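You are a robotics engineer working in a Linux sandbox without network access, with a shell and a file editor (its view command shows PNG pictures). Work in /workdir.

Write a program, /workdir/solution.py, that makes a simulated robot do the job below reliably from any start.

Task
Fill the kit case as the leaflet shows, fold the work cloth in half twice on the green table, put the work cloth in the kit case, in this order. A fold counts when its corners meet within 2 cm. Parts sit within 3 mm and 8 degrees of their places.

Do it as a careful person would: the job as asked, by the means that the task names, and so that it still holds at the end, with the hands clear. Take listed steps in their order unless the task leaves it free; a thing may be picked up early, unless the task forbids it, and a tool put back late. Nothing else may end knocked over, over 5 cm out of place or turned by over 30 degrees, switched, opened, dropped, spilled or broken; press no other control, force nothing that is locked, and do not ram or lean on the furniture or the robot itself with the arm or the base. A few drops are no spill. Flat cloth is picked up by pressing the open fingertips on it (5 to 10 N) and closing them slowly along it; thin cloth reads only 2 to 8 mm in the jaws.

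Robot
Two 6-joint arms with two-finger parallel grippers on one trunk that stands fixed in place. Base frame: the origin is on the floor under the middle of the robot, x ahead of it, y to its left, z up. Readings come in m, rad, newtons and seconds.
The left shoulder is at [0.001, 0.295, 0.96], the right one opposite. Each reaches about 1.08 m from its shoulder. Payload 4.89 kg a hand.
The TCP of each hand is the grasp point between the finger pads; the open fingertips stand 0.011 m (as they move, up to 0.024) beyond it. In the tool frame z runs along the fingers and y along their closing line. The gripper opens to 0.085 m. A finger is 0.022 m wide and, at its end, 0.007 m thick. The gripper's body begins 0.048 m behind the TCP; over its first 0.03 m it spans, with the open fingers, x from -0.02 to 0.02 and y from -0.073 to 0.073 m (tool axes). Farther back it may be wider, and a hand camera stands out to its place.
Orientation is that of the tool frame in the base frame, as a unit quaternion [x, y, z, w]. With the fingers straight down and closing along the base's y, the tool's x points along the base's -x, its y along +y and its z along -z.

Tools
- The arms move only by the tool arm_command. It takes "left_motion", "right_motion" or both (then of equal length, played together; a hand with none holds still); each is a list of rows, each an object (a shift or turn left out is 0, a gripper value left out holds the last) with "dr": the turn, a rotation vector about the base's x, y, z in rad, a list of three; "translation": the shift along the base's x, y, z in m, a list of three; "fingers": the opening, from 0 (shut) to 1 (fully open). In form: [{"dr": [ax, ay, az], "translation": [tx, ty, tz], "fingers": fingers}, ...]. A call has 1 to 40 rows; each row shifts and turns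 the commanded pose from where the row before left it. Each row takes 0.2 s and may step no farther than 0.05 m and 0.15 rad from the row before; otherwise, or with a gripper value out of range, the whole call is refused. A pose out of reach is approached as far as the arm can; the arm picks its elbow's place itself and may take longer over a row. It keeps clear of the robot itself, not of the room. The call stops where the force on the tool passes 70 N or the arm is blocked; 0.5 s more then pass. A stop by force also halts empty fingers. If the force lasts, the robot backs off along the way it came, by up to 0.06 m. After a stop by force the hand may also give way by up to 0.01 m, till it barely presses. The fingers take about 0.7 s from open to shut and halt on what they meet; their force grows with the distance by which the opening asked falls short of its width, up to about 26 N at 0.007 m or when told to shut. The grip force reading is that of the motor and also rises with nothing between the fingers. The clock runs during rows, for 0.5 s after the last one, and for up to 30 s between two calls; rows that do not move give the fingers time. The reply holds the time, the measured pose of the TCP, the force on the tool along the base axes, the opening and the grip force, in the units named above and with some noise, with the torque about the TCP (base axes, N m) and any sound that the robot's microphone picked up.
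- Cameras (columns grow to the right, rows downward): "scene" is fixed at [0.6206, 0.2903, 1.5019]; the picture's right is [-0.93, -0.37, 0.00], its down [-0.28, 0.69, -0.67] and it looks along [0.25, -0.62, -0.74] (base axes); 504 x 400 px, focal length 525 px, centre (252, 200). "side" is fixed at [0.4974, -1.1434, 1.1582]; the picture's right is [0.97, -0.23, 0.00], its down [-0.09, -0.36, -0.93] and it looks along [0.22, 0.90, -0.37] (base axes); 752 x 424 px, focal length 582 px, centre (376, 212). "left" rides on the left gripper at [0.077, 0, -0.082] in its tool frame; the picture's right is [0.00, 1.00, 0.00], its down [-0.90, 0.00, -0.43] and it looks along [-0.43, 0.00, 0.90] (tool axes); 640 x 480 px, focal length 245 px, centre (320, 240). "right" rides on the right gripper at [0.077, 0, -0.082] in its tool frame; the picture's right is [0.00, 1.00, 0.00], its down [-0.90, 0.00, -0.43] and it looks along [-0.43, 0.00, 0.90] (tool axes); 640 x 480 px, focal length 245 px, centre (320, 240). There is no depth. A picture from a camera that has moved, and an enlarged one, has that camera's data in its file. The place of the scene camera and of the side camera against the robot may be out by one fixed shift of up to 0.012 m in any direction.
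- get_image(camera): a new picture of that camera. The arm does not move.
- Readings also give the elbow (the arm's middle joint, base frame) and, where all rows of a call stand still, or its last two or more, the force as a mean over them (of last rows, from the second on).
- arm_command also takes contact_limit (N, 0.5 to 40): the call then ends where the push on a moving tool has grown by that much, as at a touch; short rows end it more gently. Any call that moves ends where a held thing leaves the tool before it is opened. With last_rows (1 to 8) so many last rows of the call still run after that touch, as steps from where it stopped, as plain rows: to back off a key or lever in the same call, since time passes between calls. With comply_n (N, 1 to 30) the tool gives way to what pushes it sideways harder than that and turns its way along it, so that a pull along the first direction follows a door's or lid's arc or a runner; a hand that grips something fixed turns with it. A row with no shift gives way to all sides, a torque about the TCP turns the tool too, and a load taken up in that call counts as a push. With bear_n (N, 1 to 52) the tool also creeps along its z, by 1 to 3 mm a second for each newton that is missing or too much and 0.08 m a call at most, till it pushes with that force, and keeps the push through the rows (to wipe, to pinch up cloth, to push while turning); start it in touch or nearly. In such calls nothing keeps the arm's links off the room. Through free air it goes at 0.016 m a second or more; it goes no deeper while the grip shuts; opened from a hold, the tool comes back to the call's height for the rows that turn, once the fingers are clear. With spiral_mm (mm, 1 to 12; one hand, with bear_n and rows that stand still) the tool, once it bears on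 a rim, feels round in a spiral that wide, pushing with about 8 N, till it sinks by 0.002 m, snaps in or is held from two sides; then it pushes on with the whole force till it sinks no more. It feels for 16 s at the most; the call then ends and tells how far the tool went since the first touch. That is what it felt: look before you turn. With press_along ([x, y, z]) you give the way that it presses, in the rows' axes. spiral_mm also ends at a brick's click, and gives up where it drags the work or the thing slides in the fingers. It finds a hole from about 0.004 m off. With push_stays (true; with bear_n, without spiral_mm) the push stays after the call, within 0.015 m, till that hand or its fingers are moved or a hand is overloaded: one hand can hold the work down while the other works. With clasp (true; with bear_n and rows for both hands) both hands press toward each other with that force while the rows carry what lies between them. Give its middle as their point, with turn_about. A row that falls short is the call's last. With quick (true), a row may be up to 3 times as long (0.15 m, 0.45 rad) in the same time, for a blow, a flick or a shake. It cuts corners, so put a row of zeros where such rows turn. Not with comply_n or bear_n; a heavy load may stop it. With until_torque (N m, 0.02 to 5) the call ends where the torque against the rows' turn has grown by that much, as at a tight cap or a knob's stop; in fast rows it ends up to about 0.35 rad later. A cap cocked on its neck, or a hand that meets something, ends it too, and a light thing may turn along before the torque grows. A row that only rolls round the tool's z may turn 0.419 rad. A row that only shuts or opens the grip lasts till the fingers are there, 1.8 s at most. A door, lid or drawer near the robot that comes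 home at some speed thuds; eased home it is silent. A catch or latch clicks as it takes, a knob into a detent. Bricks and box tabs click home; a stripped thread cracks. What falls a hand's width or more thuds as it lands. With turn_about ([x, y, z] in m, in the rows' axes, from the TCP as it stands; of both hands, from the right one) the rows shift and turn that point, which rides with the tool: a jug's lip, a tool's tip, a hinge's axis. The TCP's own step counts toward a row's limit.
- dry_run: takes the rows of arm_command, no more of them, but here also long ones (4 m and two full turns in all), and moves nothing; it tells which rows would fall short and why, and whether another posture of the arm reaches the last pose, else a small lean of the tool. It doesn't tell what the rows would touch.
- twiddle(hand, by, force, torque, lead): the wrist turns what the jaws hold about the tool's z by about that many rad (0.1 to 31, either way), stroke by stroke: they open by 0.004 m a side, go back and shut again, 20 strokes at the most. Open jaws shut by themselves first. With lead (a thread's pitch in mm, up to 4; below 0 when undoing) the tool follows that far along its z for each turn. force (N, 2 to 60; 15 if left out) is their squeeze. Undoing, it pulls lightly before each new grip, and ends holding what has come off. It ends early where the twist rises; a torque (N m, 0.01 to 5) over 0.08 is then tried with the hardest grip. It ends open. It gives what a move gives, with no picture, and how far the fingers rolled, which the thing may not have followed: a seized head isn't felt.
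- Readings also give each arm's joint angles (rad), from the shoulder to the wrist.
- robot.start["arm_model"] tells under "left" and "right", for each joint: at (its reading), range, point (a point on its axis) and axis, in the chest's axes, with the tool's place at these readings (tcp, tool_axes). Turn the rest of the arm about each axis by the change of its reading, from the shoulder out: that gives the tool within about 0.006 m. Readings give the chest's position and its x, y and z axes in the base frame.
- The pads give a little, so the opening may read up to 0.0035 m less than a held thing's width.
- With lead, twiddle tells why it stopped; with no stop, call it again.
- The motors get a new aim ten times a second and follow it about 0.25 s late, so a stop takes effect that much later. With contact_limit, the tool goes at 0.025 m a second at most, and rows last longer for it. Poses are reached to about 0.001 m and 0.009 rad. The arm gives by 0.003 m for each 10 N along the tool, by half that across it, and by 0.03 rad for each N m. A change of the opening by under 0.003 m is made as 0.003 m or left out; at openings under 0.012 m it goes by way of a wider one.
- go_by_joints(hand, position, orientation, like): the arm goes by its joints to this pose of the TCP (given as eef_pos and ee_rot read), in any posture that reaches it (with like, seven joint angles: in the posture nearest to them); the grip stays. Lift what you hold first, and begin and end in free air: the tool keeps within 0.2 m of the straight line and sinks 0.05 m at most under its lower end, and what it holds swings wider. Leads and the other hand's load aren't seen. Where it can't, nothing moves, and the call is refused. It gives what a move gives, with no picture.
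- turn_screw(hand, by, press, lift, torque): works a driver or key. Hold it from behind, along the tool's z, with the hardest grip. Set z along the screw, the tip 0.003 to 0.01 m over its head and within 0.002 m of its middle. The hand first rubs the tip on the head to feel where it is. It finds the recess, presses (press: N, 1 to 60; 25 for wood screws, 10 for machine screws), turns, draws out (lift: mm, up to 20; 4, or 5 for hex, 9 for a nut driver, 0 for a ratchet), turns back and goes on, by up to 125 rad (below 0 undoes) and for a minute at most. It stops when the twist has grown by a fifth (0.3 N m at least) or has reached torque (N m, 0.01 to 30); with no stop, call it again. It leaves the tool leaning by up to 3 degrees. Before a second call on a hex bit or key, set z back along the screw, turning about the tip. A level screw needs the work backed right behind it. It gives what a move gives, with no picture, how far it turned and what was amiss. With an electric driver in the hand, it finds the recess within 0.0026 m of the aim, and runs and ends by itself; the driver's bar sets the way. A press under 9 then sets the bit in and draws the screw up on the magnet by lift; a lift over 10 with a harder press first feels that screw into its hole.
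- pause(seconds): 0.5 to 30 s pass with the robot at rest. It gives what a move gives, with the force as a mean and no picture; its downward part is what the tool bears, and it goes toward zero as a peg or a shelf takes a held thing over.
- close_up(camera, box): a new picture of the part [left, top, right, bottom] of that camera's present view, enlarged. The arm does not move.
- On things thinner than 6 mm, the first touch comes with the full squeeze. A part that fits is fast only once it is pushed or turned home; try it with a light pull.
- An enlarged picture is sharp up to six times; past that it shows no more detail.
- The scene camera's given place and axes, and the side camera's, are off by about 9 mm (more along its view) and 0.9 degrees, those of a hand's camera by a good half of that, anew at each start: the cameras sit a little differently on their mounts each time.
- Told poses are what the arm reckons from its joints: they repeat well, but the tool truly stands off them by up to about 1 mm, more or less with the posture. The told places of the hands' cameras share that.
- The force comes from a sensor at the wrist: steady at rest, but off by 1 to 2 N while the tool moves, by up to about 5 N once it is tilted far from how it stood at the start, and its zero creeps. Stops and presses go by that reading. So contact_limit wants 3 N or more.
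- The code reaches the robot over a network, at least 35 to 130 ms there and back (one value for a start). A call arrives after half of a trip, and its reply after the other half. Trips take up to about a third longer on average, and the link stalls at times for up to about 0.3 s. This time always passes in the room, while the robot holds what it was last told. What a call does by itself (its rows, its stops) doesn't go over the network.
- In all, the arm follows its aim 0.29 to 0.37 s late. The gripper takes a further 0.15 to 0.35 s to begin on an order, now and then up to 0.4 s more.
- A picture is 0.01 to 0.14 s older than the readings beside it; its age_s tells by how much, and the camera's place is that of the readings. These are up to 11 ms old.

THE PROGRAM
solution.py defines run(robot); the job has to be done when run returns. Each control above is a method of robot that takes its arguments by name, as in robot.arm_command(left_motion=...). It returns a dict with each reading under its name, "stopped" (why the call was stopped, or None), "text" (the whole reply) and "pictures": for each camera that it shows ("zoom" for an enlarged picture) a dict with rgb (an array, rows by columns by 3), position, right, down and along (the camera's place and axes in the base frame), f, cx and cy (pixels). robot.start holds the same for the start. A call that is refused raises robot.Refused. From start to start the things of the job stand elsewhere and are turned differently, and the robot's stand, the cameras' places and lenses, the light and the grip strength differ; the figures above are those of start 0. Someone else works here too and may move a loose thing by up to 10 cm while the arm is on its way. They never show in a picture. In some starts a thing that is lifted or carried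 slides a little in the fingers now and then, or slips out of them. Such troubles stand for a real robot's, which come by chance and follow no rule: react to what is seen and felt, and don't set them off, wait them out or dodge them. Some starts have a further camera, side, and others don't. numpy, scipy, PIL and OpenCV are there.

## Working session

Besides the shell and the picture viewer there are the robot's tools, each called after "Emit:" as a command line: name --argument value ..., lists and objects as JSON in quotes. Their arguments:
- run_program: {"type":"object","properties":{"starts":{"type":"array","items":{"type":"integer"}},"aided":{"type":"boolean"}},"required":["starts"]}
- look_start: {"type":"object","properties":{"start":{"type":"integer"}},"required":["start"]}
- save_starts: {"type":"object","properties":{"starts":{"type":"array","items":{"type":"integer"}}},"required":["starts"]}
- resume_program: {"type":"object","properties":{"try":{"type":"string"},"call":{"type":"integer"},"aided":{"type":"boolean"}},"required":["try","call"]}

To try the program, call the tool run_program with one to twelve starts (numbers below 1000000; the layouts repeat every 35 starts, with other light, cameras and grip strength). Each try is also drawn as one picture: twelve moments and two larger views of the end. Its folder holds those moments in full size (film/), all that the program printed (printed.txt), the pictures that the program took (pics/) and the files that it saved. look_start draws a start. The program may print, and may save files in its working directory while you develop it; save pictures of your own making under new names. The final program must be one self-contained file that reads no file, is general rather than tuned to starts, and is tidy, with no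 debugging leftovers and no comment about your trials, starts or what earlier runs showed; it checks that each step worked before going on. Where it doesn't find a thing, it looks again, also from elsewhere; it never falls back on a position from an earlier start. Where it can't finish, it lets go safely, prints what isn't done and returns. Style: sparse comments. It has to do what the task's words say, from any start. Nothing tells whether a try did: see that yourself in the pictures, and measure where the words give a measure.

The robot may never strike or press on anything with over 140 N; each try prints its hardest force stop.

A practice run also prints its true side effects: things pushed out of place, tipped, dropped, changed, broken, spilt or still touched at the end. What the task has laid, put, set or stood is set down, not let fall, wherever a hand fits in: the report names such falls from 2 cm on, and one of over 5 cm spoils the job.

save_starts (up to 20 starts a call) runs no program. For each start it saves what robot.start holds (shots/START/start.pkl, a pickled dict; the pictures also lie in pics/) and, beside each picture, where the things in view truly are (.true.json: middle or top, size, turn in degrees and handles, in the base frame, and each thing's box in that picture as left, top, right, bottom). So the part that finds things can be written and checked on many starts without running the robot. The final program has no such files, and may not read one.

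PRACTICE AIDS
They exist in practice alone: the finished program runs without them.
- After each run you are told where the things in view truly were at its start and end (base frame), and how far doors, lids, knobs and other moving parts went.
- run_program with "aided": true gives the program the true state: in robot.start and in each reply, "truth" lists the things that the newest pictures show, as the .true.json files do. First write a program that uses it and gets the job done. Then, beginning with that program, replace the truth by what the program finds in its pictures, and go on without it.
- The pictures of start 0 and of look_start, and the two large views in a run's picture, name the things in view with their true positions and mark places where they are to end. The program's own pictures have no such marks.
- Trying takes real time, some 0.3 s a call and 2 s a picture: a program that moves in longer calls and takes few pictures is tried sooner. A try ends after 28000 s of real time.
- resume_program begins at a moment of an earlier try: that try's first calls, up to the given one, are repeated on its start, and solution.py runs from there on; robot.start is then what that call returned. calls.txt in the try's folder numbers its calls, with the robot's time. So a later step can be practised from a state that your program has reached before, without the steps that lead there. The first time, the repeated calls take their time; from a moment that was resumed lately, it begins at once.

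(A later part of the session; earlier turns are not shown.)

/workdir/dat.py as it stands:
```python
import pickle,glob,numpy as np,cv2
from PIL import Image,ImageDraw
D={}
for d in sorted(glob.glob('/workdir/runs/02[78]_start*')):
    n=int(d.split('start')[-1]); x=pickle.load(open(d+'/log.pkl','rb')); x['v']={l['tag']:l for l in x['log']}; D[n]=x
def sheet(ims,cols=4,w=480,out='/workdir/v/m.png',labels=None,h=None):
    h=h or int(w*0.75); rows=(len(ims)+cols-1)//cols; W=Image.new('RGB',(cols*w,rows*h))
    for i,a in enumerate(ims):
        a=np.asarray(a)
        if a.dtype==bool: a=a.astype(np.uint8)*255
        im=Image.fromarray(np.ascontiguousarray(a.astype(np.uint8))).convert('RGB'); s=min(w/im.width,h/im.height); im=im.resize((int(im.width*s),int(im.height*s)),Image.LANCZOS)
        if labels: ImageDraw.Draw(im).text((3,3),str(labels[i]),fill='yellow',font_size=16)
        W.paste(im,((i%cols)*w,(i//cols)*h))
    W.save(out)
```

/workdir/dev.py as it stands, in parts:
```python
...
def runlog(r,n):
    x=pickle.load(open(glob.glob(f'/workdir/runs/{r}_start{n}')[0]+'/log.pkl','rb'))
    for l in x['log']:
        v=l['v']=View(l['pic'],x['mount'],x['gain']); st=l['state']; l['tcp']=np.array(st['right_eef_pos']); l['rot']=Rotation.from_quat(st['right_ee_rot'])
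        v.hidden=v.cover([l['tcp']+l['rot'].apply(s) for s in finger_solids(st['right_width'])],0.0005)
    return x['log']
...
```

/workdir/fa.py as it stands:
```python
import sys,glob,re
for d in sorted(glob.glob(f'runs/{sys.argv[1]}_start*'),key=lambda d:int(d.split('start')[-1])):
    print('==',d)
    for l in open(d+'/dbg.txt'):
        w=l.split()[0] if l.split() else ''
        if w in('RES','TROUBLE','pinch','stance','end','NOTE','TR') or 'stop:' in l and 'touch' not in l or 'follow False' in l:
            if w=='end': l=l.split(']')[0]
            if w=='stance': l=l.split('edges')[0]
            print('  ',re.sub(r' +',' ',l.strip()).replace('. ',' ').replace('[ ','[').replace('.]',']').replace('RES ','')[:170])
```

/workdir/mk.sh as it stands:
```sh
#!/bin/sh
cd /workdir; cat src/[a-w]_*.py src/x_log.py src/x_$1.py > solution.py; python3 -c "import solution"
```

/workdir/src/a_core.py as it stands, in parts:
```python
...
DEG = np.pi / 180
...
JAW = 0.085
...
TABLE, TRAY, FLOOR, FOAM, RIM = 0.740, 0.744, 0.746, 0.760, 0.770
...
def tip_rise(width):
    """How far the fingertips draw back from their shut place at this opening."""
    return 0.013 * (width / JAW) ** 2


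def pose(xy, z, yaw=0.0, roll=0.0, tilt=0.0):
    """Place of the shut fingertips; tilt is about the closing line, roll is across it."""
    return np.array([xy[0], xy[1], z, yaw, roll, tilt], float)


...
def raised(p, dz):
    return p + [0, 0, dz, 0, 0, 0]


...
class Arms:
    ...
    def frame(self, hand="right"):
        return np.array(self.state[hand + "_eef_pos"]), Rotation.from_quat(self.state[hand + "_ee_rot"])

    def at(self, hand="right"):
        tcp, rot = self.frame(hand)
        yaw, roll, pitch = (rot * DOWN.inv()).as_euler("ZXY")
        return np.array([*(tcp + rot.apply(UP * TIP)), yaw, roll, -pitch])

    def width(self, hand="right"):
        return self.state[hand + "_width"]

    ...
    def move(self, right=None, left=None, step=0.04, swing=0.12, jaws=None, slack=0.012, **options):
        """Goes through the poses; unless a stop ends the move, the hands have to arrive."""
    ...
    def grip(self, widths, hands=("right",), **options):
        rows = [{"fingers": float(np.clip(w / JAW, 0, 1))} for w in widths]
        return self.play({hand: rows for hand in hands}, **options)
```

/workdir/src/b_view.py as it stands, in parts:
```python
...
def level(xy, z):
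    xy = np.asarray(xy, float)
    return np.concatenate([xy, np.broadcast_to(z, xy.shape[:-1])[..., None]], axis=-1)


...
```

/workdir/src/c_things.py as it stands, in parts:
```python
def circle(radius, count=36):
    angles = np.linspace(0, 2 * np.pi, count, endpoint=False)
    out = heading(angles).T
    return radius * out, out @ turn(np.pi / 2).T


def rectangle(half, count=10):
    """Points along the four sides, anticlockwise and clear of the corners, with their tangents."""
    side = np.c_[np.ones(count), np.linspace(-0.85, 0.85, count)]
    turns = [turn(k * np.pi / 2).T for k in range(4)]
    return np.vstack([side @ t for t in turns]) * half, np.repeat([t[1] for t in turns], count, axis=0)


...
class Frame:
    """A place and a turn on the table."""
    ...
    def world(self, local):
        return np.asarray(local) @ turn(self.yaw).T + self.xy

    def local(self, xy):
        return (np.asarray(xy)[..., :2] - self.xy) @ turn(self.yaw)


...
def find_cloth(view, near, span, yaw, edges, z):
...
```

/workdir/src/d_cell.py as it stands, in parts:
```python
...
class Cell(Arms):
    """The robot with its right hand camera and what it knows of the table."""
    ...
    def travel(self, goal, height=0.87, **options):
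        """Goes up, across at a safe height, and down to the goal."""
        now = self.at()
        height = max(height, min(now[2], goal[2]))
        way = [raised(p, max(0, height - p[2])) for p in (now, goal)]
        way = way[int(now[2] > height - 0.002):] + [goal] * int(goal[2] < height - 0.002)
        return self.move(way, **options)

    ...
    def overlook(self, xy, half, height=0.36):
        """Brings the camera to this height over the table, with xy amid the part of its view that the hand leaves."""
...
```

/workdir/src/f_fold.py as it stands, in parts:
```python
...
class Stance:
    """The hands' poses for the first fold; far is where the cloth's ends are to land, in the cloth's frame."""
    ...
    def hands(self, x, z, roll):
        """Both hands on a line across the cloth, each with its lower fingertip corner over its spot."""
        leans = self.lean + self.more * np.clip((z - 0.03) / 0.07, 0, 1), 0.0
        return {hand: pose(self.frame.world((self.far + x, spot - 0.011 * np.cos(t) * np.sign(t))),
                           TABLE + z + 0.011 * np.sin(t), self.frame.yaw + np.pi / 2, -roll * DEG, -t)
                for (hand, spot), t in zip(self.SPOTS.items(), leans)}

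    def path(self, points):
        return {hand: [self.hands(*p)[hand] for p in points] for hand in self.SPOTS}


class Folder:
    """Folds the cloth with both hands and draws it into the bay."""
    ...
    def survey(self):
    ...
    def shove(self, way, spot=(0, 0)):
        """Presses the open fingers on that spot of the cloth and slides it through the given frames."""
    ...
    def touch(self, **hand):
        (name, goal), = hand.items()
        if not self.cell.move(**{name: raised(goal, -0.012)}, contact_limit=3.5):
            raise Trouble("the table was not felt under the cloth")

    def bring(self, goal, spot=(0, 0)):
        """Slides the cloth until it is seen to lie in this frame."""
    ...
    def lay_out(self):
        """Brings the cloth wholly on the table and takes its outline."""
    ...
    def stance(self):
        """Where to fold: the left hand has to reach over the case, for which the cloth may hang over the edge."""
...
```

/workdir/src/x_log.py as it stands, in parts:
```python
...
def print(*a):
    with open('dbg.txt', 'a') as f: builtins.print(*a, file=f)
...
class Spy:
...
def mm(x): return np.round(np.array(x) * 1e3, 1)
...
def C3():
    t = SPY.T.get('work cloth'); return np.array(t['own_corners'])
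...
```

View /workdir/v/m.png

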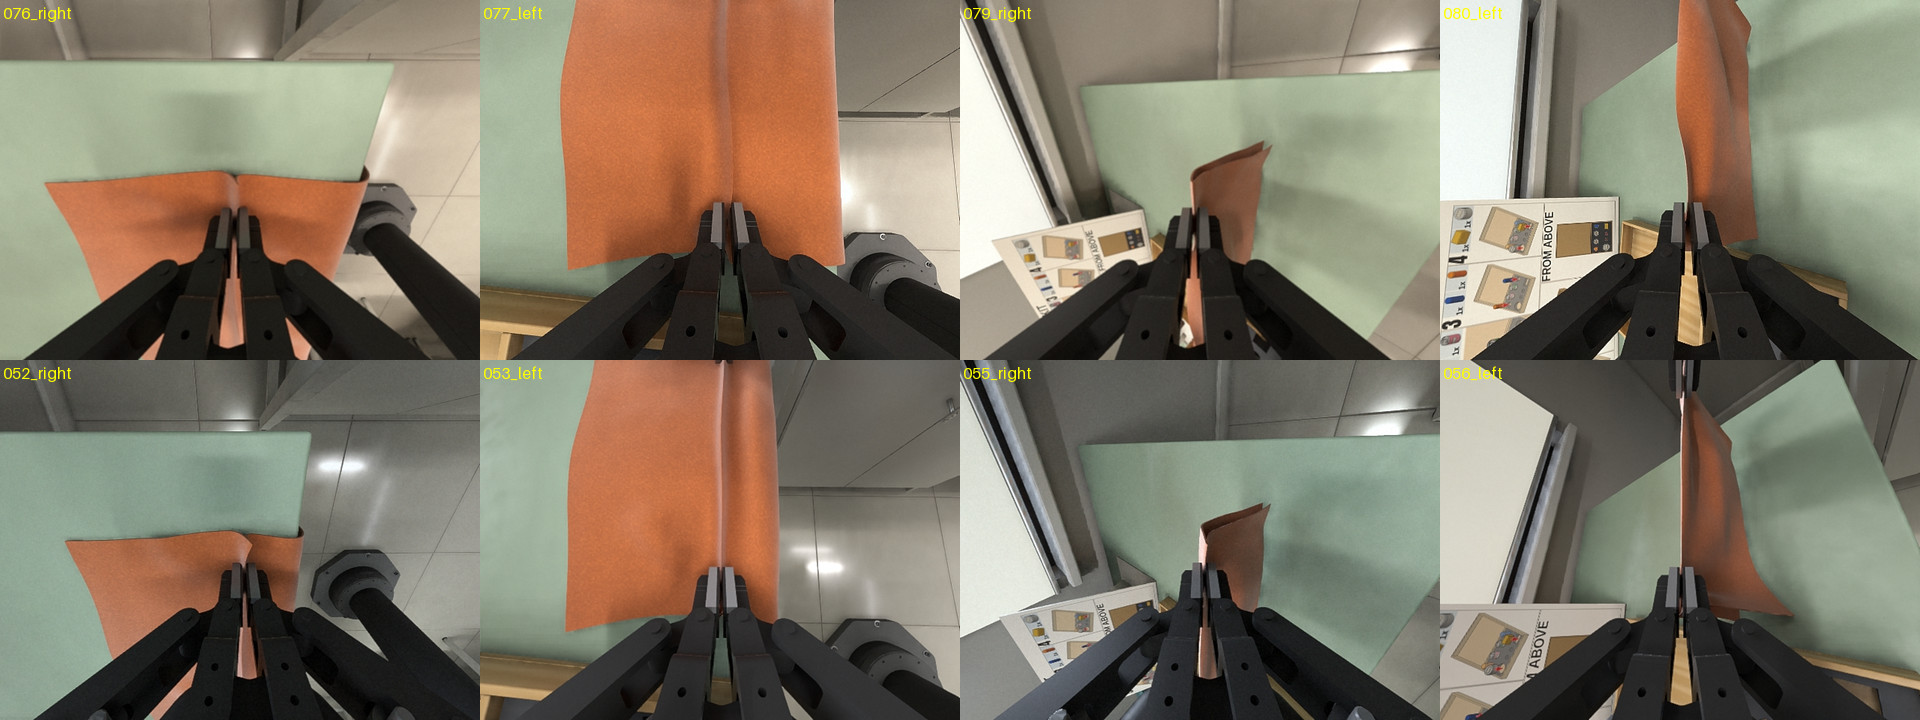

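```bash
cd /workdir; cat > src/x_p1.py <<'EOF'
def ordered(F):
    C = C3(); L = F.local(C); order = np.argsort((L[:, 0] > 0.0) * 10 - L[:, 1]); return L[order]
def run(robot):
    global SPY
    SPY = Spy(robot); cell = Cell(SPY); SPY.cell = cell
    try:
        cell.survey()
        for p in cell.parts: p.seated = True; p.pos = level(cell.case.world(p.pocket), FLOOR)
        f = Folder(cell); f.survey(); f.lay_out(); st = f.stance(); f.bring(st.frame); far = st.far
        first = True
        for lean, op, force, n, spot in TESTS:
            SPY.get_image(camera='right'); L = ordered(f.cloth); W = f.cloth.world(L)
            across = W[[0, 2]].sum(0) - W[[1, 3]].sum(0); st.frame = Frame(W.mean(0), -np.arctan2(*across)); st.lean = lean * DEG; st.more = 0
            Stance.SPOTS['left'] = spot
            down = st.hands(-far, 0, 0)
            if first:
                cell.move(left=[pose((0.45, 0.0), 1.0, 0, 0, -st.lean / 2), down["left"] + [-0.05, 0.05, 0.2, -0.5, 0, 0]],
                  right=[down["right"] + [0, -0.05, 0.17, -0.7, 0, 0], down["right"] + [0, -0.03, 0.12, 0, 0, 0]], jaws=op); first = False
            cell.move(**st.path([(-far, 0.03, 0), (-far, 0.008, 0)]), jaws=op)
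            for hand in down: f.touch(**{hand: raised(down[hand], -tip_rise(op))})
            SPY.get_image(camera='right'); A = ordered(st.frame); h0 = [st.frame.local(cell.at(h))[0] for h in ('left', 'right')]
            widths = [op] * 2 + list(np.linspace(op, 0, n)) + [0] * 4
            stop = cell.grip(widths, ('left', 'right'), bear_n=force, press_along=[0, 0, -1])
            if stop: cell.grip([0] * 4, ('left', 'right'), bear_n=force, press_along=[0, 0, -1])
            SPY.get_image(camera='right'); B = ordered(st.frame); d = mm(B - A)[:, 0]; h1 = [st.frame.local(cell.at(h))[0] for h in ('left', 'right')]
            w = [mm(cell.width(h)).item() for h in ('left', 'right')]
            cell.grip(list(np.linspace(0, op, 9)) + [op] * 2, ('left', 'right'), bear_n=4, press_along=[0, 0, -1])
            cell.move(**st.path([(-far, 0.03, 0)]))
            SPY.get_image(camera='right'); E = ordered(st.frame)
            print('RES', (lean, op, force, n, spot), 'L near/far', d[[0, 2]], 'R', d[[1, 3]], 'w', w, 'len', mm(A[2:, 0] - A[:2, 0]), 'hands', mm(h0), mm(h1), bool(stop))
    except Trouble as e:
        print('TROUBLE', e); builtins.print('TROUBLE', e)
TESTS = [(l, o, F, n, 0.102) for l, o, F, n in [(35, .03, 7, 9)] * 3 + [(35, .03, 10, 9)] * 2 + [(35, .03, 5, 9)] * 2 + [(35, .02, 7, 7)] * 2 + [(35, .045, 7, 13)] * 2 + [(25, .03, 7, 9)] * 2 + [(45, .03, 7, 9)] * 2]
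EOF
./mk.sh p1
```

```text
(no output)
```

Emit:
run_program --starts '[3]' --aided true

```text
start 3: the program ran to its end; ended at 316 s after 186 calls; force stops 0; side effects: none; picture: runs/047_start3/film.png
truly, at the start (base frame, m): kit case middle [0.789, -0.151, 0.755], turned -95.0 degrees; amber bead tube middle [0.804, 0.019, 0.772], turned -90.0 degrees; rose kit spool middle [0.74, 0.019, 0.766], turned -90.0 degrees; mint kit spool middle [0.804, 0.085, 0.766], turned -90.0 degrees; blue bead tube middle [0.74, 0.085, 0.772], turned -90.0 degrees; clasp tin middle [0.668, 0.021, 0.759], turned -90.0 degrees; needle case middle [0.862, 0.019, 0.77], turned -90.0 degrees; glue stick middle [0.862, 0.085, 0.775], turned -90.0 degrees; wax block middle [0.668, 0.088, 0.76], turned 0.0 degrees; work cloth middle [0.748, -0.417, 0.741], its own corners [[0.607, -0.289, 0.741], [0.619, -0.549, 0.741], [0.881, -0.54, 0.741], [0.869, -0.28, 0.741]], 100% lying open; green table top [0.9, 0.005, 0.74], turned -90.0 degrees; kit case top [0.853, -0.157, 0.746], turned -95.0 degrees; goods tray middle [0.758, 0.052, 0.746], turned -90.0 degrees; calculator middle [0.45, -0.73, 0.81], turned 174.0 degrees; rubber stamp middle [0.48, -0.85, 0.839], turned -172.0 degrees; teal t-shirt middle [0.758, 0.367, 0.762], its own corners (two of the hem, then the upper outer ends) [[0.706, 0.36, 0.745], [0.725, 0.368, 0.742], [0.795, 0.309, 0.741], [0.673, 0.445, 0.741]], the middle of its top edge [0.805, 0.411, 0.742], 23% lying open
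truly, at the end (base frame, m): kit case middle [0.789, -0.151, 0.755], turned -95.0 degrees; amber bead tube middle [0.804, 0.019, 0.772], turned -90.0 degrees; rose kit spool middle [0.74, 0.019, 0.766], turned -90.0 degrees; mint kit spool middle [0.804, 0.085, 0.766], turned -90.0 degrees; blue bead tube middle [0.74, 0.085, 0.772], turned -90.0 degrees; clasp tin middle [0.668, 0.021, 0.759], turned -90.0 degrees; needle case middle [0.862, 0.019, 0.77], turned -90.0 degrees; glue stick middle [0.862, 0.085, 0.775], turned -90.0 degrees; wax block middle [0.668, 0.088, 0.76], turned 0.0 degrees; work cloth middle [0.702, -0.43, 0.743], its own corners [[0.57, -0.307, 0.741], [0.593, -0.565, 0.741], [0.826, -0.55, 0.741], [0.799, -0.292, 0.741]], 92% lying open; green table top [0.9, 0.005, 0.74], turned -90.0 degrees; kit case top [0.853, -0.157, 0.746], turned -95.0 degrees; calculator middle [0.45, -0.73, 0.81], turned 174.0 degrees; goods tray middle [0.758, 0.052, 0.746], turned -90.0 degrees; rubber stamp middle [0.48, -0.85, 0.839], turned -172.0 degrees
```

```bash
cd /workdir; python3 fa.py 047
```

```text
== runs/047_start3
   stance [0.705 -0.424] 0 lean 25 0 0.055
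   (35, 0.03, 7, 9, 0.102) L near/far [13 -23] R [15 -13] w [1.6, 1.9] len [262 262] hands [0.3 -0 ] [0.8 0.1] False
   (35, 0.03, 7, 9, 0.102) L near/far [7.9 -19.9] R [15.9 -13 ] w [1.9, 1.9] len [252.9 260 ] hands [0.1 -0.1] [0.5 0.5] False
   (35, 0.03, 7, 9, 0.102) L near/far [22.1 -17 ] R [15.1 -13 ] w [2.4, 1.9] len [252.9 260 ] hands [-0.1 -0.1] [0.4 0.2] False
   (35, 0.03, 10, 9, 0.102) L near/far [9 -13] R [14.9 -13 ] w [1.9, 1.9] len [246 259] hands [0.6 0.1] [1.3 0.6] False
   (35, 0.03, 10, 9, 0.102) L near/far [6.9 -12 ] R [14.9 -13 ] w [1.9, 1.9] len [248 258] hands [-0.1 0.5] [0.8 0.8] False
   (35, 0.03, 5, 9, 0.102) L near/far [7.9 -12 ] R [14.8 -13 ] w [1.9, 1.9] len [250.1 258 ] hands [0.2 0.3] [0.6 0.5] False
   (35, 0.03, 5, 9, 0.102) L near/far [7.9 -11.1] R [14.8 -13.1] w [1.9, 1.9] len [250.1 257.1] hands [-0.2 0.4] [0.4 0.4] False
   (35, 0.02, 7, 7, 0.102) L near/far [5.9 -8 ] R [12.8 -10.1] w [1.6, 1.9] len [251.1 257.1] hands [-0.4 0.6] [-0.1 0.3] False
   [121] stop: stopped in row 7 (left hand): the held thing left the tool; the commanded pose is now the measured one [0.2 -0.3 1.3]
   (35, 0.02, 7, 7, 0.102) L near/far [7 -16.9] R [9.9 -7.9] w [1.9, 1.9] len [249.2 252.1] hands [-0.1 0.4] [1 0.5] True
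   (35, 0.045, 7, 13, 0.102) L near/far [18 -26] R [21.9 -20 ] w [2.4, 2.4] len [242.2 251.2] hands [0.2 0.6] [1.1 0.9] False
   (35, 0.045, 7, 13, 0.102) L near/far [20 -19.1] R [23.9 -21.2] w [2.9, 2.4] len [238.3 248.4] hands [0.4 0.3] [1 0.6] False
   (25, 0.03, 7, 9, 0.102) L near/far [16.2 -14.1] R [16.1 -15.3] w [3.2, 2.4] len [241.4 242.4] hands [0.5 -0.3] [1.3 -0.2] False
   (25, 0.03, 7, 9, 0.102) L near/far [13.1 -27.9] R [14 -11.8] w [2.4, 2.4] len [239.3 236.2] hands [0.1 0.3] [1.2 0.8] False
   (45, 0.03, 7, 9, 0.102) L near/far [12.1 -29.1] R [13.9 -13.9] w [2.4, 2.4] len [231.4 235.3] hands [0.6 -0.1] [1.3 0 ] False
   (45, 0.03, 7, 9, 0.102) L near/far [16.3 -20.1] R [13.1 -12 ] w [2.9, 2.4] len [228.4 233.3] hands [0.5 0.9] [0.5 1.1] False
```

```bash
cd /workdir; cat > src/x_p1.py <<'EOF'
def ordered(F):
    C = C3(); L = F.local(C); order = np.argsort((L[:, 0] > L[:, 0].mean()) * 10 - L[:, 1]); return L[order]
def drag(f, a, b, yaw=0.0):
    f.cloth.xy, f.cloth.yaw = np.array(a), yaw; f.shove([Frame(b, 0.0)])
def flatten(f, home):
    for _ in range(2):
        f.cell.overlook(home, 0.3); W = ordered(Frame((0, 0), 0)); a = W[2:].mean(0) - [0.025, 0]; d = W[2] - W[3]
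        if min(W[2:, 0] - W[:2, 0]) > 0.26: break
        drag(f, a, [home[0] + 0.14, home[1]], -np.arctan2(*d))
    f.cell.overlook(home, 0.3); W = ordered(Frame((0, 0), 0)); a = W[:2].mean(0) + [0.03, 0]; d = W[0] - W[1]
    drag(f, a, [home[0] - 0.1, home[1]], -np.arctan2(*d)); f.cell.overlook(home, 0.3)
def trial(f, st, lean, op, force, n, spot, mode):
    cell = f.cell; far = st.far
    W = ordered(Frame((0, 0), 0))
    across = W[[0, 2]].sum(0) - W[[1, 3]].sum(0); st.frame = Frame(W.mean(0) + RNG.normal(0, 0.001, 2), -np.arctan2(*across)); st.lean = lean * DEG; st.more = 0
    Stance.SPOTS['left'] = spot
    down = st.hands(-far, 0, 0)
    cell.move(left=[pose((0.45, 0.0), 1.0, 0, 0, -st.lean / 2), down["left"] + [-0.05, 0.05, 0.2, -0.5, 0, 0]],
          right=[down["right"] + [0, -0.05, 0.17, -0.7, 0, 0], down["right"] + [0, -0.03, 0.12, 0, 0, 0]], jaws=op)
    cell.move(**st.path([(-far, 0.08, 0), (-far, 0.012, 0)]))
    for hand in down: f.touch(**{hand: raised(down[hand], -tip_rise(op))})
    SPY.get_image(camera='right'); A = ordered(st.frame)
    widths = [op] * 2 + list(np.linspace(op, 0, n)) + [0] * 4
    for hands in {'both': [('left', 'right')], 'RL': [('right',), ('left',)], 'LR': [('left',), ('right',)]}[mode]:
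        if cell.grip(widths, hands, bear_n=force, press_along=[0, 0, -1]): cell.grip([0] * 4, hands, bear_n=force, press_along=[0, 0, -1])
    SPY.get_image(camera='right'); B = ordered(st.frame); d = mm(B - A)[:, 0].round()
    w = [mm(cell.width(h)).item() for h in ('left', 'right')]
    cell.move(**st.path([(-far, 0.055, 0)]), step=0.02)
    SPY.get_image(camera='right'); E = ordered(st.frame)
    print('RES', lean, op, force, n, spot, mode, 'drag L', d[[0, 2]], 'R', d[[1, 3]], 'w', w, 'len', mm(A[2:, 0] - A[:2, 0]).round(), 'mid', mm(A[2:, 0] + A[:2, 0]).round(), 'e', mm(E[2:, 0] + E[:2, 0]).round(), 'y', mm(E[2:, 1] - E[:2, 1]).round())
    cell.move(**st.path([(-far, 0.02, 0)]), step=0.02); cell.grip([0.04] * 3, ('left', 'right'))
    cell.move(**st.path([(-far, 0.13, 0)]))
    cell.move(left=[pose((0.5, -0.1), 1.0, 1.0, 0, -st.lean / 2), pose((0.45, 0.1), 1.05)], right=[pose(cell.at()[:2], 0.92, 0.9), pose(cell.at()[:2] + [0.05, 0], 0.98)], jaws=JAW)
RNG = np.random.default_rng(1)
def run(robot):
    global SPY
    SPY = Spy(robot); cell = Cell(SPY); SPY.cell = cell
    try:
        cell.survey()
        for p in cell.parts: p.seated = True; p.pos = level(cell.case.world(p.pocket), FLOOR)
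        f = Folder(cell); f.survey(); f.lay_out(); st = f.stance(); f.bring(st.frame); home = st.frame.xy + [0.005, -0.005]
        for t in TESTS:
            trial(f, st, *t); flatten(f, home)
    except Trouble as e:
        print('TROUBLE', e); builtins.print('TROUBLE', e)
TESTS = [(35, .03, 7, 9, .102, 'both')] * 5 + [(35, .03, 7, 9, .102, 'RL')] * 4 + [(35, .03, 7, 9, .102, 'LR')] * 4 + [(35, .03, 12, 9, .102, 'both')] * 4 + [(35, .03, 7, 9, .08, 'both')] * 4
EOF
./mk.sh p1
```

```text
(no output)
```

Emit:
run_program --starts '[3]' --aided true

```text
start 3: the program ran to its end; ended at 1333 s after 819 calls; force stops 0; side effects: none; picture: runs/048_start3/film.png
truly, at the start (base frame, m): kit case middle [0.789, -0.151, 0.755], turned -95.0 degrees; amber bead tube middle [0.804, 0.019, 0.772], turned -90.0 degrees; rose kit spool middle [0.74, 0.019, 0.766], turned -90.0 degrees; mint kit spool middle [0.804, 0.085, 0.766], turned -90.0 degrees; blue bead tube middle [0.74, 0.085, 0.772], turned -90.0 degrees; clasp tin middle [0.668, 0.021, 0.759], turned -90.0 degrees; needle case middle [0.862, 0.019, 0.77], turned -90.0 degrees; glue stick middle [0.862, 0.085, 0.775], turned -90.0 degrees; wax block middle [0.668, 0.088, 0.76], turned 0.0 degrees; work cloth middle [0.748, -0.417, 0.741], its own corners [[0.607, -0.289, 0.741], [0.619, -0.549, 0.741], [0.881, -0.54, 0.741], [0.869, -0.28, 0.741]], 100% lying open; green table top [0.9, 0.005, 0.74], turned -90.0 degrees; kit case top [0.853, -0.157, 0.746], turned -95.0 degrees; goods tray middle [0.758, 0.052, 0.746], turned -90.0 degrees; calculator middle [0.45, -0.73, 0.81], turned 174.0 degrees; rubber stamp middle [0.48, -0.85, 0.839], turned -172.0 degrees; teal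 t-shirt middle [0.758, 0.367, 0.762], its own corners (two of the hem, then the upper outer ends) [[0.706, 0.36, 0.745], [0.725, 0.368, 0.742], [0.795, 0.309, 0.741], [0.673, 0.445, 0.741]], the middle of its top edge [0.805, 0.411, 0.742], 23% lying open
truly, at the end (base frame, m): kit case middle [0.789, -0.151, 0.755], turned -95.0 degrees; amber bead tube middle [0.804, 0.019, 0.772], turned -90.0 degrees; rose kit spool middle [0.74, 0.019, 0.766], turned -90.0 degrees; mint kit spool middle [0.804, 0.085, 0.766], turned -90.0 degrees; blue bead tube middle [0.74, 0.085, 0.772], turned -90.0 degrees; clasp tin middle [0.668, 0.021, 0.759], turned -90.0 degrees; needle case middle [0.862, 0.019, 0.77], turned -90.0 degrees; glue stick middle [0.862, 0.085, 0.775], turned -90.0 degrees; wax block middle [0.668, 0.088, 0.76], turned 0.0 degrees; work cloth middle [0.714, -0.432, 0.741], its own corners [[0.579, -0.299, 0.741], [0.583, -0.559, 0.741], [0.842, -0.56, 0.741], [0.837, -0.3, 0.741]], 100% lying open; green table top [0.9, 0.005, 0.74], turned -90.0 degrees; kit case top [0.853, -0.157, 0.746], turned -95.0 degrees
```

```bash
cd /workdir; python3 fa.py 048 | grep -v stop:
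```

```text
== runs/048_start3
   stance [0.705 -0.424] 0 lean 25 0 0.055
   35 0.03 7 9 0.102 both drag L [14 -17] R [14 -14] w [1.9, 1.9] len [261 263] mid [-1 -1] e [-10 2] y [0 0]
   35 0.03 7 9 0.102 both drag L [11 -16] R [15 -13] w [1.9, 1.9] len [260 261] mid [-1 -1] e [-12 4] y [2 1]
   35 0.03 7 9 0.102 both drag L [14 -15] R [15 -13] w [1.9, 1.9] len [260 260] mid [-2 -2] e [-13 2] y [1 2]
   35 0.03 7 9 0.102 both drag L [14 -16] R [14 -13] w [1.9, 1.9] len [260 259] mid [1 1] e [-14 0] y [0 1]
   35 0.03 7 9 0.102 both drag L [27 -14] R [13 -13] w [2.4, 1.9] len [259 259] mid [-1 0] e [-11 -1] y [-1 -1]
   35 0.03 7 9 0.102 RL drag L [28 -15] R [14 -13] w [1.9, 1.9] len [259 260] mid [-0 -0] e [-12 -1] y [-0 -0]
   35 0.03 7 9 0.102 RL drag L [16 -16] R [15 -13] w [1.9, 1.9] len [259 260] mid [2 2] e [-12 -0] y [0 0]
   35 0.03 7 9 0.102 RL drag L [16 -16] R [16 -13] w [1.9, 1.9] len [260 260] mid [1 1] e [-11 -1] y [1 1]
   35 0.03 7 9 0.102 RL drag L [24 -14] R [14 -14] w [2.4, 2.4] len [259 260] mid [-0 -0] e [-9 3] y [-0 1]
   35 0.03 7 9 0.102 LR drag L [11 -20] R [15 -13] w [1.9, 1.9] len [260 259] mid [2 2] e [-12 1] y [1 0]
   35 0.03 7 9 0.102 LR drag L [26 -14] R [14 -14] w [2.4, 1.9] len [259 259] mid [-0 -0] e [-12 1] y [1 -0]
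   35 0.03 7 9 0.102 LR drag L [18 -13] R [14 -13] w [1.9, 1.9] len [258 260] mid [-4 -3] e [-13 1] y [1 1]
   35 0.03 7 9 0.102 LR drag L [13 -21] R [13 -15] w [1.9, 1.9] len [259 259] mid [5 5] e [3 3] y [-6 -6]
   35 0.03 12 9 0.102 both drag L [15 -11] R [16 -13] w [1.9, 1.9] len [256 260] mid [-1 0] e [-15 -1] y [0 2]
   35 0.03 12 9 0.102 both drag L [21 -12] R [15 -13] w [1.9, 1.9] len [258 259] mid [-0 1] e [-16 -2] y [0 0]
   35 0.03 12 9 0.102 both drag L [15 -12] R [14 -13] w [3.2, 2.4] len [257 260] mid [-4 -4] e [-9 -0] y [-1 -0]
   35 0.03 12 9 0.102 both drag L [14 -12] R [16 -13] w [2.4, 1.9] len [258 260] mid [1 1] e [-15 2] y [1 1]
   35 0.03 7 9 0.08 both drag L [14 -14] R [14 -12] w [1.9, 2.4] len [258 259] mid [-1 -0] e [-12 -0] y [0 0]
   35 0.03 7 9 0.08 both drag L [10 -16] R [17 -14] w [1.6, 1.9] len [258 260] mid [1 3] e [-17 5] y [5 5]
   35 0.03 7 9 0.08 both drag L [15 -14] R [23 -13] w [1.9, 1.9] len [256 260] mid [1 -0] e [-14 14] y [7 6]
   35 0.03 7 9 0.08 both drag L [10 -17] R [16 -13] w [1.9, 1.9] len [258 260] mid [2 2] e [-16 0] y [1 1]
```

```bash
cd /workdir; cat dev.py | head -80; ls runs | tail -32 | tr '\n' ' '
```

```text
from dat import *
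import time
exec(''.join(open(f).read() for f in sorted(glob.glob('/workdir/src/[a-w]_*.py'))))
np.set_printoptions(suppress=True,linewidth=200)
NAMES=['mint kit spool','rose kit spool','blue bead tube','amber bead tube','wax block','clasp tin','glue stick','needle case']
def runlog(r,n):
    x=pickle.load(open(glob.glob(f'/workdir/runs/{r}_start{n}')[0]+'/log.pkl','rb'))
    for l in x['log']:
        v=l['v']=View(l['pic'],x['mount'],x['gain']); st=l['state']; l['tcp']=np.array(st['right_eef_pos']); l['rot']=Rotation.from_quat(st['right_ee_rot'])
        v.hidden=v.cover([l['tcp']+l['rot'].apply(s) for s in finger_solids(st['right_width'])],0.0005)
    return x['log']
def draw(l,part,pos,rot,col=(255,255,0),im=None):
    v=l['v']; im=l['pic']['rgb'].copy() if im is None else im
    if pos is not None:
        for p in v.project(pos+rot.apply(contour(v,part,pos,rot)[0])): cv2.circle(im,tuple(np.round(p).astype(int).tolist()),1,col,-1)
    return im
def heldpose(l):
    rot=Rotation.from_quat(l['state']['right_ee_rot']); return np.array(l['state']['right_eef_pos'])+rot.apply(l['held'][0]),rot*l['held'][1]
PARTS={p.name:p for p in kit()}
038_start3 039_start0 039_start1 039_start2 039_start4 039_start5 039_start8 040_start3 040_start5 040_start8 041_start3 041_start5 041_start8 042_start3 042_start5 042_start8 043_start3 043_start5 043_start8 044_start3 044_start5 045_start0 045_start1 045_start14 045_start19 045_start2 045_start34 045_start8 046_start14 046_start34 047_start3 048_start3 
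```

```bash
cd /workdir; cat > t19.py <<'EOF'
from dev import *
im=np.full((900,900,3),255,np.uint8); cols=[(255,0,0),(0,160,0),(0,0,255),(200,120,0),(160,0,160),(0,150,150),(0,0,0),(120,120,120),(255,0,255)]
for k,(r,n) in enumerate([('045',0),('045',1),('045',2),('045',8),('045',14),('045',19),('045',34),('044',3),('044',5)]):
    L=runlog(r,n); l=[l for l in L if l['tag']=='first_fold'][0]; t=l['T']['work cloth']; C=np.array(t['own_corners'])[:,:2]
    d=C[2]+C[3]-C[0]-C[1]; e=C[0]+C[3]-C[1]-C[2]; F=Frame(C.mean(0),(np.arctan2(d[1],d[0])+np.arctan2(e[1],e[0])-np.pi/2)/2)
    c=find_cloth(l['v'],F.xy,0.27,0.0,np.array([0.4,-1]),TABLE+0.002)
    P=F.local(c.world(c.outline))
    print(n,'true',(F.local(C)*1e3).round(1).tolist(),'seen',(F.local(c.world(c.corners))*1e3).round(1).tolist(), round((c.yaw-F.yaw)/DEG,1))
    for p in P: im[int(450-p[0]*3000),int(450-p[1]*3000)]=cols[k]
    for p in F.local(C): cv2.circle(im,(int(450-p[1]*3000),int(450-p[0]*3000)),3,cols[k],1)
cv2.rectangle(im,(60,60),(840,840),(200,200,200))
cv2.imwrite('v/m.png',im[...,::-1])
EOF
python3 t19.py
```

```text
0 true [[-132.3, 131.0], [-130.2, -128.9], [132.3, -131.0], [130.2, 128.9]] seen [[-129.5, -125.9], [130.0, -127.8], [127.7, 128.0], [-129.8, 130.8]] -0.5
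1 true [[-132.1, 131.3], [-130.5, -129.2], [132.6, -131.2], [130.0, 129.1]] seen [[-129.5, -127.5], [129.3, -128.2], [127.5, 127.1], [-130.8, 131.0]] -0.5
2 true [[-132.5, 130.9], [-130.4, -129.2], [132.0, -130.9], [130.9, 129.3]] seen [[-127.7, -129.5], [130.7, -129.5], [129.0, 126.6], [-129.6, 128.7]] -0.2
8 true [[-132.3, 131.0], [-130.0, -129.2], [131.8, -131.0], [130.5, 129.1]] seen [[-127.7, -128.4], [131.3, -128.9], [128.6, 127.3], [-130.3, 128.8]] -0.2
14 true [[-132.5, 131.0], [-130.5, -129.0], [132.5, -131.0], [130.5, 129.0]] seen [[-132.6, -125.5], [125.5, -129.6], [127.6, 125.5], [-131.5, 130.5]] -1.0
19 true [[-132.0, 130.8], [-130.3, -129.1], [132.0, -130.8], [130.3, 129.1]] seen [[-130.3, -129.1], [127.9, -131.1], [127.7, 125.5], [-131.4, 128.7]] -0.6
34 true [[-132.3, 130.8], [-130.8, -129.3], [132.3, -130.8], [130.8, 129.3]] seen [[-130.3, -128.8], [128.8, -130.3], [127.4, 125.7], [-131.7, 128.3]] -0.5
3 true [[-131.8, 130.9], [-130.3, -129.4], [131.8, -130.9], [130.3, 129.4]] seen [[-128.2, -127.9], [130.9, -129.4], [130.2, 126.9], [-129.9, 129.3]] -0.4
5 true [[-132.4, 131.0], [-130.0, -129.2], [131.8, -130.6], [130.6, 128.8]] seen [[-128.8, -126.2], [129.8, -126.1], [127.1, 130.0], [-132.6, 130.7]] -0.1
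```

View /workdir/v/m.png

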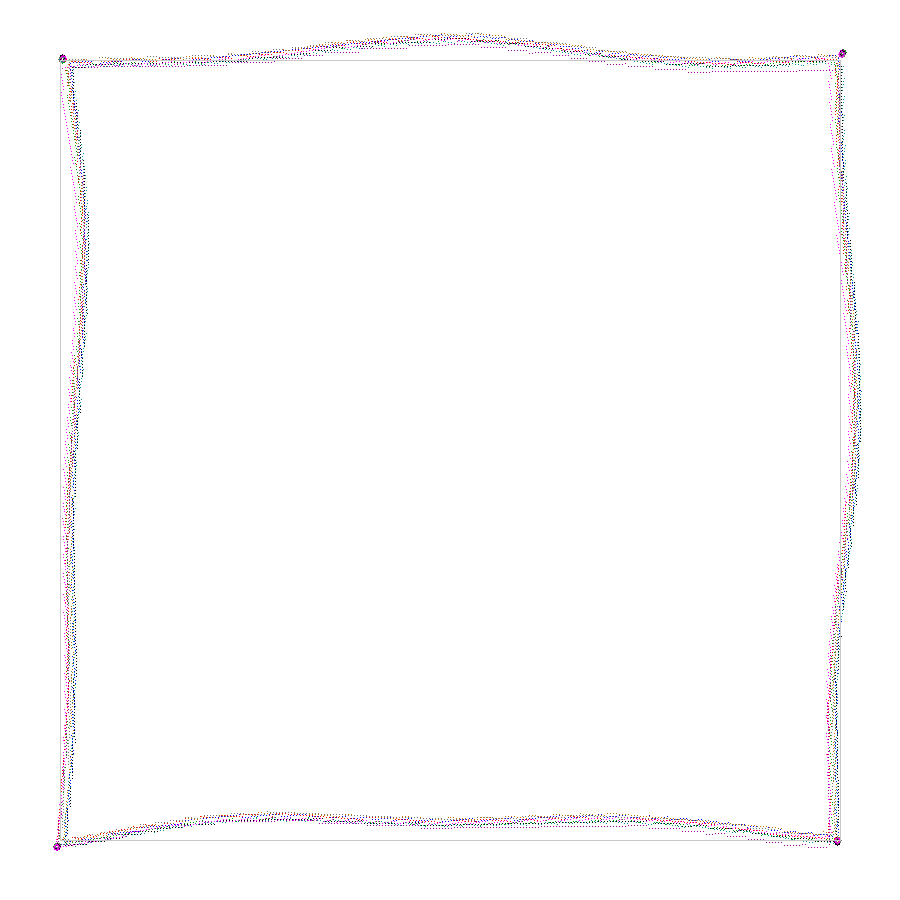

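```bash
cd /workdir; python3 - <<'EOF'
s=open('src/x_p1.py').read()
s=s.replace("def trial(f, st, lean, op, force, n, spot, mode):","def trial(f, st, lean, op, force, n, spot, mode, dl=0, dr=0):")
s=s.replace("st.frame = Frame(W.mean(0) + RNG.normal(0, 0.001, 2), -np.arctan2(*across));","""true = Frame(W.mean(0), -np.arctan2(*across)); st.frame = Frame(true.world(((dl + dr) / 2000, 0)), true.yaw - (dl - dr) / 204);""")
s=s.replace("'len', mm(A[2:, 0] - A[:2, 0]).round(), 'mid', mm(A[2:, 0] + A[:2, 0]).round(), 'e', mm(E[2:, 0] + E[:2, 0]).round(), 'y', mm(E[2:, 1] - E[:2, 1]).round())","'off', dl, dr, 'e', mm(E[2:, 0] + E[:2, 0]).round(), 'y', mm(E[2:, 1] - E[:2, 1]).round())")
s=s.replace("mode, 'drag L', d[[0, 2]], 'R', d[[1, 3]],","")
s=s[:s.index('TESTS = ')]+"TESTS = [(35, .03, 7, 9, .102, 'both', dl, dr) for dl, dr in [(-6, 0), (-4, 0), (-2, 0), (0, 0), (2, 0), (4, 0), (6, 0), (8, 0), (10, 0), (2, -8), (2, -6), (2, -4), (2, 4), (2, 6), (2, 8), (-4, 2), (-2, 2), (4, 2), (6, 2)]] + [(35, .03, 7, 9, .115, 'both', dl, 0) for dl in (-4, -2, 0, 2, 4, 6)]\n"
open('src/x_p1.py','w').write(s)
EOF
./mk.sh p1
```

```text
(no output)
```

Emit:
run_program --starts '[3]' --aided true

```text
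start 3: the program ran to its end; ended at 1575 s after 959 calls; force stops 0; side effects: none; picture: runs/049_start3/film.png
truly, at the start (base frame, m): kit case middle [0.789, -0.151, 0.755], turned -95.0 degrees; amber bead tube middle [0.804, 0.019, 0.772], turned -90.0 degrees; rose kit spool middle [0.74, 0.019, 0.766], turned -90.0 degrees; mint kit spool middle [0.804, 0.085, 0.766], turned -90.0 degrees; blue bead tube middle [0.74, 0.085, 0.772], turned -90.0 degrees; clasp tin middle [0.668, 0.021, 0.759], turned -90.0 degrees; needle case middle [0.862, 0.019, 0.77], turned -90.0 degrees; glue stick middle [0.862, 0.085, 0.775], turned -90.0 degrees; wax block middle [0.668, 0.088, 0.76], turned 0.0 degrees; work cloth middle [0.748, -0.417, 0.741], its own corners [[0.607, -0.289, 0.741], [0.619, -0.549, 0.741], [0.881, -0.54, 0.741], [0.869, -0.28, 0.741]], 100% lying open; green table top [0.9, 0.005, 0.74], turned -90.0 degrees; kit case top [0.853, -0.157, 0.746], turned -95.0 degrees; goods tray middle [0.758, 0.052, 0.746], turned -90.0 degrees; calculator middle [0.45, -0.73, 0.81], turned 174.0 degrees; rubber stamp middle [0.48, -0.85, 0.839], turned -172.0 degrees; teal t-shirt middle [0.758, 0.367, 0.762], its own corners (two of the hem, then the upper outer ends) [[0.706, 0.36, 0.745], [0.725, 0.368, 0.742], [0.795, 0.309, 0.741], [0.673, 0.445, 0.741]], the middle of its top edge [0.805, 0.411, 0.742], 23% lying open
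truly, at the end (base frame, m): kit case middle [0.789, -0.151, 0.755], turned -95.0 degrees; amber bead tube middle [0.804, 0.019, 0.772], turned -90.0 degrees; rose kit spool middle [0.74, 0.019, 0.766], turned -90.0 degrees; mint kit spool middle [0.804, 0.085, 0.766], turned -90.0 degrees; blue bead tube middle [0.74, 0.085, 0.772], turned -90.0 degrees; clasp tin middle [0.668, 0.021, 0.759], turned -90.0 degrees; needle case middle [0.862, 0.019, 0.77], turned -90.0 degrees; glue stick middle [0.862, 0.085, 0.775], turned -90.0 degrees; wax block middle [0.668, 0.088, 0.76], turned 0.0 degrees; work cloth middle [0.713, -0.432, 0.741], its own corners [[0.582, -0.298, 0.741], [0.582, -0.559, 0.741], [0.841, -0.559, 0.741], [0.832, -0.299, 0.741]], 100% lying open; green table top [0.9, 0.005, 0.74], turned -90.0 degrees; kit case top [0.853, -0.157, 0.746], turned -95.0 degrees
```

```bash
cd /workdir; python3 fa.py 049 | grep -v stop:
```

```text
== runs/049_start3
   stance [0.705 -0.423] 0 lean 25 0 0.055
   35 0.03 7 9 0.102 w [1.9, 1.9] off -6 0 e [22 -3] y [-18 -18]
   35 0.03 7 9 0.102 w [1.9, 2.4] off -4 0 e [19 -1] y [-15 -16]
   35 0.03 7 9 0.102 w [1.6, 1.9] off -2 0 e [16 -4] y [-12 -12]
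   35 0.03 7 9 0.102 w [1.9, 1.9] off 0 0 e [-2 2] y [-2 -2]
   35 0.03 7 9 0.102 w [2.4, 1.9] off 2 0 e [-3 3] y [-1 -1]
   35 0.03 7 9 0.102 w [1.6, 1.9] off 4 0 e [-22 1] y [3 4]
   35 0.03 7 9 0.102 w [1.6, 1.9] off 6 0 e [-14 -0] y [1 1]
   35 0.03 7 9 0.102 w [1.9, 1.9] off 8 0 e [-32 5] y [12 12]
   35 0.03 7 9 0.102 w [1.9, 1.9] off 10 0 e [-37 1] y [13 13]
   35 0.03 7 9 0.102 w [2.4, 1.9] off 2 -8 e [2 4] y [-0 -2]
   35 0.03 7 9 0.102 w [2.4, 1.9] off 2 -6 e [2 -6] y [-7 -8]
   35 0.03 7 9 0.102 w [1.9, 1.9] off 2 -4 e [1 -4] y [-8 -9]
   35 0.03 7 9 0.102 w [2.4, 2.4] off 2 4 e [-8 4] y [-4 -3]
   35 0.03 7 9 0.102 w [2.4, 1.9] off 2 6 e [-2 -27] y [-24 -26]
   35 0.03 7 9 0.102 w [2.4, 1.9] off 2 8 e [12 -24] y [-24 -26]
   35 0.03 7 9 0.102 w [1.9, 2.4] off -4 2 e [18 -6] y [-16 -17]
   35 0.03 7 9 0.102 w [1.6, 1.9] off -2 2 e [18 -6] y [-15 -15]
   35 0.03 7 9 0.102 w [2.4, 1.9] off 4 2 e [-26 4] y [8 8]
   35 0.03 7 9 0.102 w [1.9, 2.4] off 6 2 e [-42 7] y [18 16]
   35 0.03 7 9 0.115 w [2.9, 1.9] off -4 0 e [13 -3] y [-13 -14]
   35 0.03 7 9 0.115 w [2.9, 1.9] off -2 0 e [11 -4] y [-14 -14]
   35 0.03 7 9 0.115 w [2.9, 1.9] off 0 0 e [-12 -1] y [-4 -4]
   35 0.03 7 9 0.115 w [2.4, 1.9] off 2 0 e [14 -3] y [-17 -17]
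   35 0.03 7 9 0.115 w [1.6, 2.4] off 4 0 e [-6 -2] y [-8 -8]
   35 0.03 7 9 0.115 w [1.6, 1.9] off 6 0 e [-7 -0] y [-3 -3]
```

```bash
cd /workdir; python3 - <<'EOF'
s=open('src/x_p1.py').read()
a=s.index('def trial'); b=s.index("    cell.move(**st.path([(-far, 0.02, 0)])")
s=s[:a]+'''def squeeze(cell, hands, op, force=7):
    widths = [op] * 2 + list(np.linspace(op, 0, 9)) + [0] * 4
    if cell.grip(widths, hands, bear_n=force, press_along=[0, 0, -1]): cell.grip([0] * 4, hands, bear_n=force, press_along=[0, 0, -1])
def trial(f, st, lean, opl, mode, pre, dl=0, dr=0):
    cell = f.cell; far = st.far; op = 0.03
    W = ordered(Frame((0, 0), 0))
    across = W[[0, 2]].sum(0) - W[[1, 3]].sum(0); true = Frame(W.mean(0), -np.arctan2(*across)); st.frame = Frame(true.world(((dl + dr) / 2000, 0)), true.yaw - (dl - dr) / 204); st.lean = lean * DEG; st.more = 0
    down = st.hands(-far, 0, 0); A = ordered(true)
    p = pose(true.world((dr / 1000, pre)), TABLE - tip_rise(op), true.yaw + np.pi / 2)
    cell.travel(raised(p, 0.012), jaws=op); f.touch(right=p); squeeze(cell, ('right',), op)
    cell.move(raised(cell.at(), 0.003)); cell.grip([0.014] * 3); cell.move(raised(p, 0.06), step=0.02)
    SPY.get_image(camera='right'); d = mm(ordered(true) - A)[:, 0].round()
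    cell.move(right=down["right"] + [0, -0.03, 0.12, 0, 0, 0], jaws=op)
    cell.move(left=[pose((0.45, 0.0), 1.0, 0, 0, -st.lean / 2), down["left"] + [-0.05, 0.05, 0.2, -0.5, 0, 0]], jaws=opl)
    cell.move(**st.path([(-far, 0.08, 0), (-far, 0.012, 0)]))
    for hand in down: f.touch(**{hand: raised(down[hand], -tip_rise(op))})
    if mode == 'air':
        cell.move(left=raised(cell.at('left'), 0.004 + tip_rise(opl))); SPY.get_image(camera='left'); cell.grip(list(np.linspace(opl, 0, 9)) + [0] * 2, ('left',)); squeeze(cell, ('right',), op)
    else:
        squeeze(cell, ('left',), opl); squeeze(cell, ('right',), op)
    w = [mm(cell.width(h)).item() for h in ('left', 'right')]
    cell.move(**st.path([(-far, 0.055, 0)]), step=0.02)
    SPY.get_image(camera='right'); E = ordered(st.frame)
    print('RES', lean, opl, mode, pre, 'len', mm(A[2:, 0] - A[:2, 0]).round(), 'pre', d, 'w', w, 'off', dl, dr, 'e', mm(E[2:, 0] + E[:2, 0]).round(), 'y', mm(E[2:, 1] - E[:2, 1]).round())
'''+s[b:]
s=s[:s.index('TESTS = ')]+"TESTS = [(35, .03, 'air', .095, dl, dr) for dl, dr in [(-4, -1), (0, -1), (4, -1), (8, -1), (-2, -5), (2, 2)]] + [(35, .03, 'press', .095, dl, -1) for dl in (-4, 0, 4, 8)] + [(35, .04, 'air', .05, dl, -1) for dl in (-4, 0, 4, 8)]\n"
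open('src/x_p1.py','w').write(s)
EOF
./mk.sh p1
```

```text
(no output)
```

Emit:
run_program --starts '[3]' --aided true

```text
start 3: the program ran to its end; ended at 1253 s after 690 calls; force stops 0; side effects: none; picture: runs/050_start3/film.png
truly, at the start (base frame, m): kit case middle [0.789, -0.151, 0.755], turned -95.0 degrees; amber bead tube middle [0.804, 0.019, 0.772], turned -90.0 degrees; rose kit spool middle [0.74, 0.019, 0.766], turned -90.0 degrees; mint kit spool middle [0.804, 0.085, 0.766], turned -90.0 degrees; blue bead tube middle [0.74, 0.085, 0.772], turned -90.0 degrees; clasp tin middle [0.668, 0.021, 0.759], turned -90.0 degrees; needle case middle [0.862, 0.019, 0.77], turned -90.0 degrees; glue stick middle [0.862, 0.085, 0.775], turned -90.0 degrees; wax block middle [0.668, 0.088, 0.76], turned 0.0 degrees; work cloth middle [0.748, -0.417, 0.741], its own corners [[0.607, -0.289, 0.741], [0.619, -0.549, 0.741], [0.881, -0.54, 0.741], [0.869, -0.28, 0.741]], 100% lying open; green table top [0.9, 0.005, 0.74], turned -90.0 degrees; kit case top [0.853, -0.157, 0.746], turned -95.0 degrees; goods tray middle [0.758, 0.052, 0.746], turned -90.0 degrees; calculator middle [0.45, -0.73, 0.81], turned 174.0 degrees; rubber stamp middle [0.48, -0.85, 0.839], turned -172.0 degrees; teal t-shirt middle [0.758, 0.367, 0.762], its own corners (two of the hem, then the upper outer ends) [[0.706, 0.36, 0.745], [0.725, 0.368, 0.742], [0.795, 0.309, 0.741], [0.673, 0.445, 0.741]], the middle of its top edge [0.805, 0.411, 0.742], 23% lying open
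truly, at the end (base frame, m): kit case middle [0.789, -0.151, 0.755], turned -95.0 degrees; amber bead tube middle [0.804, 0.019, 0.772], turned -90.0 degrees; rose kit spool middle [0.74, 0.019, 0.766], turned -90.0 degrees; mint kit spool middle [0.804, 0.085, 0.766], turned -90.0 degrees; blue bead tube middle [0.74, 0.085, 0.772], turned -90.0 degrees; clasp tin middle [0.668, 0.021, 0.759], turned -90.0 degrees; needle case middle [0.862, 0.019, 0.77], turned -90.0 degrees; glue stick middle [0.862, 0.085, 0.775], turned -90.0 degrees; wax block middle [0.668, 0.088, 0.76], turned 0.0 degrees; work cloth middle [0.713, -0.433, 0.741], its own corners [[0.582, -0.299, 0.741], [0.58, -0.56, 0.741], [0.84, -0.561, 0.741], [0.836, -0.301, 0.741]], 100% lying open; green table top [0.9, 0.005, 0.74], turned -90.0 degrees; kit case top [0.853, -0.157, 0.746], turned -95.0 degrees
```

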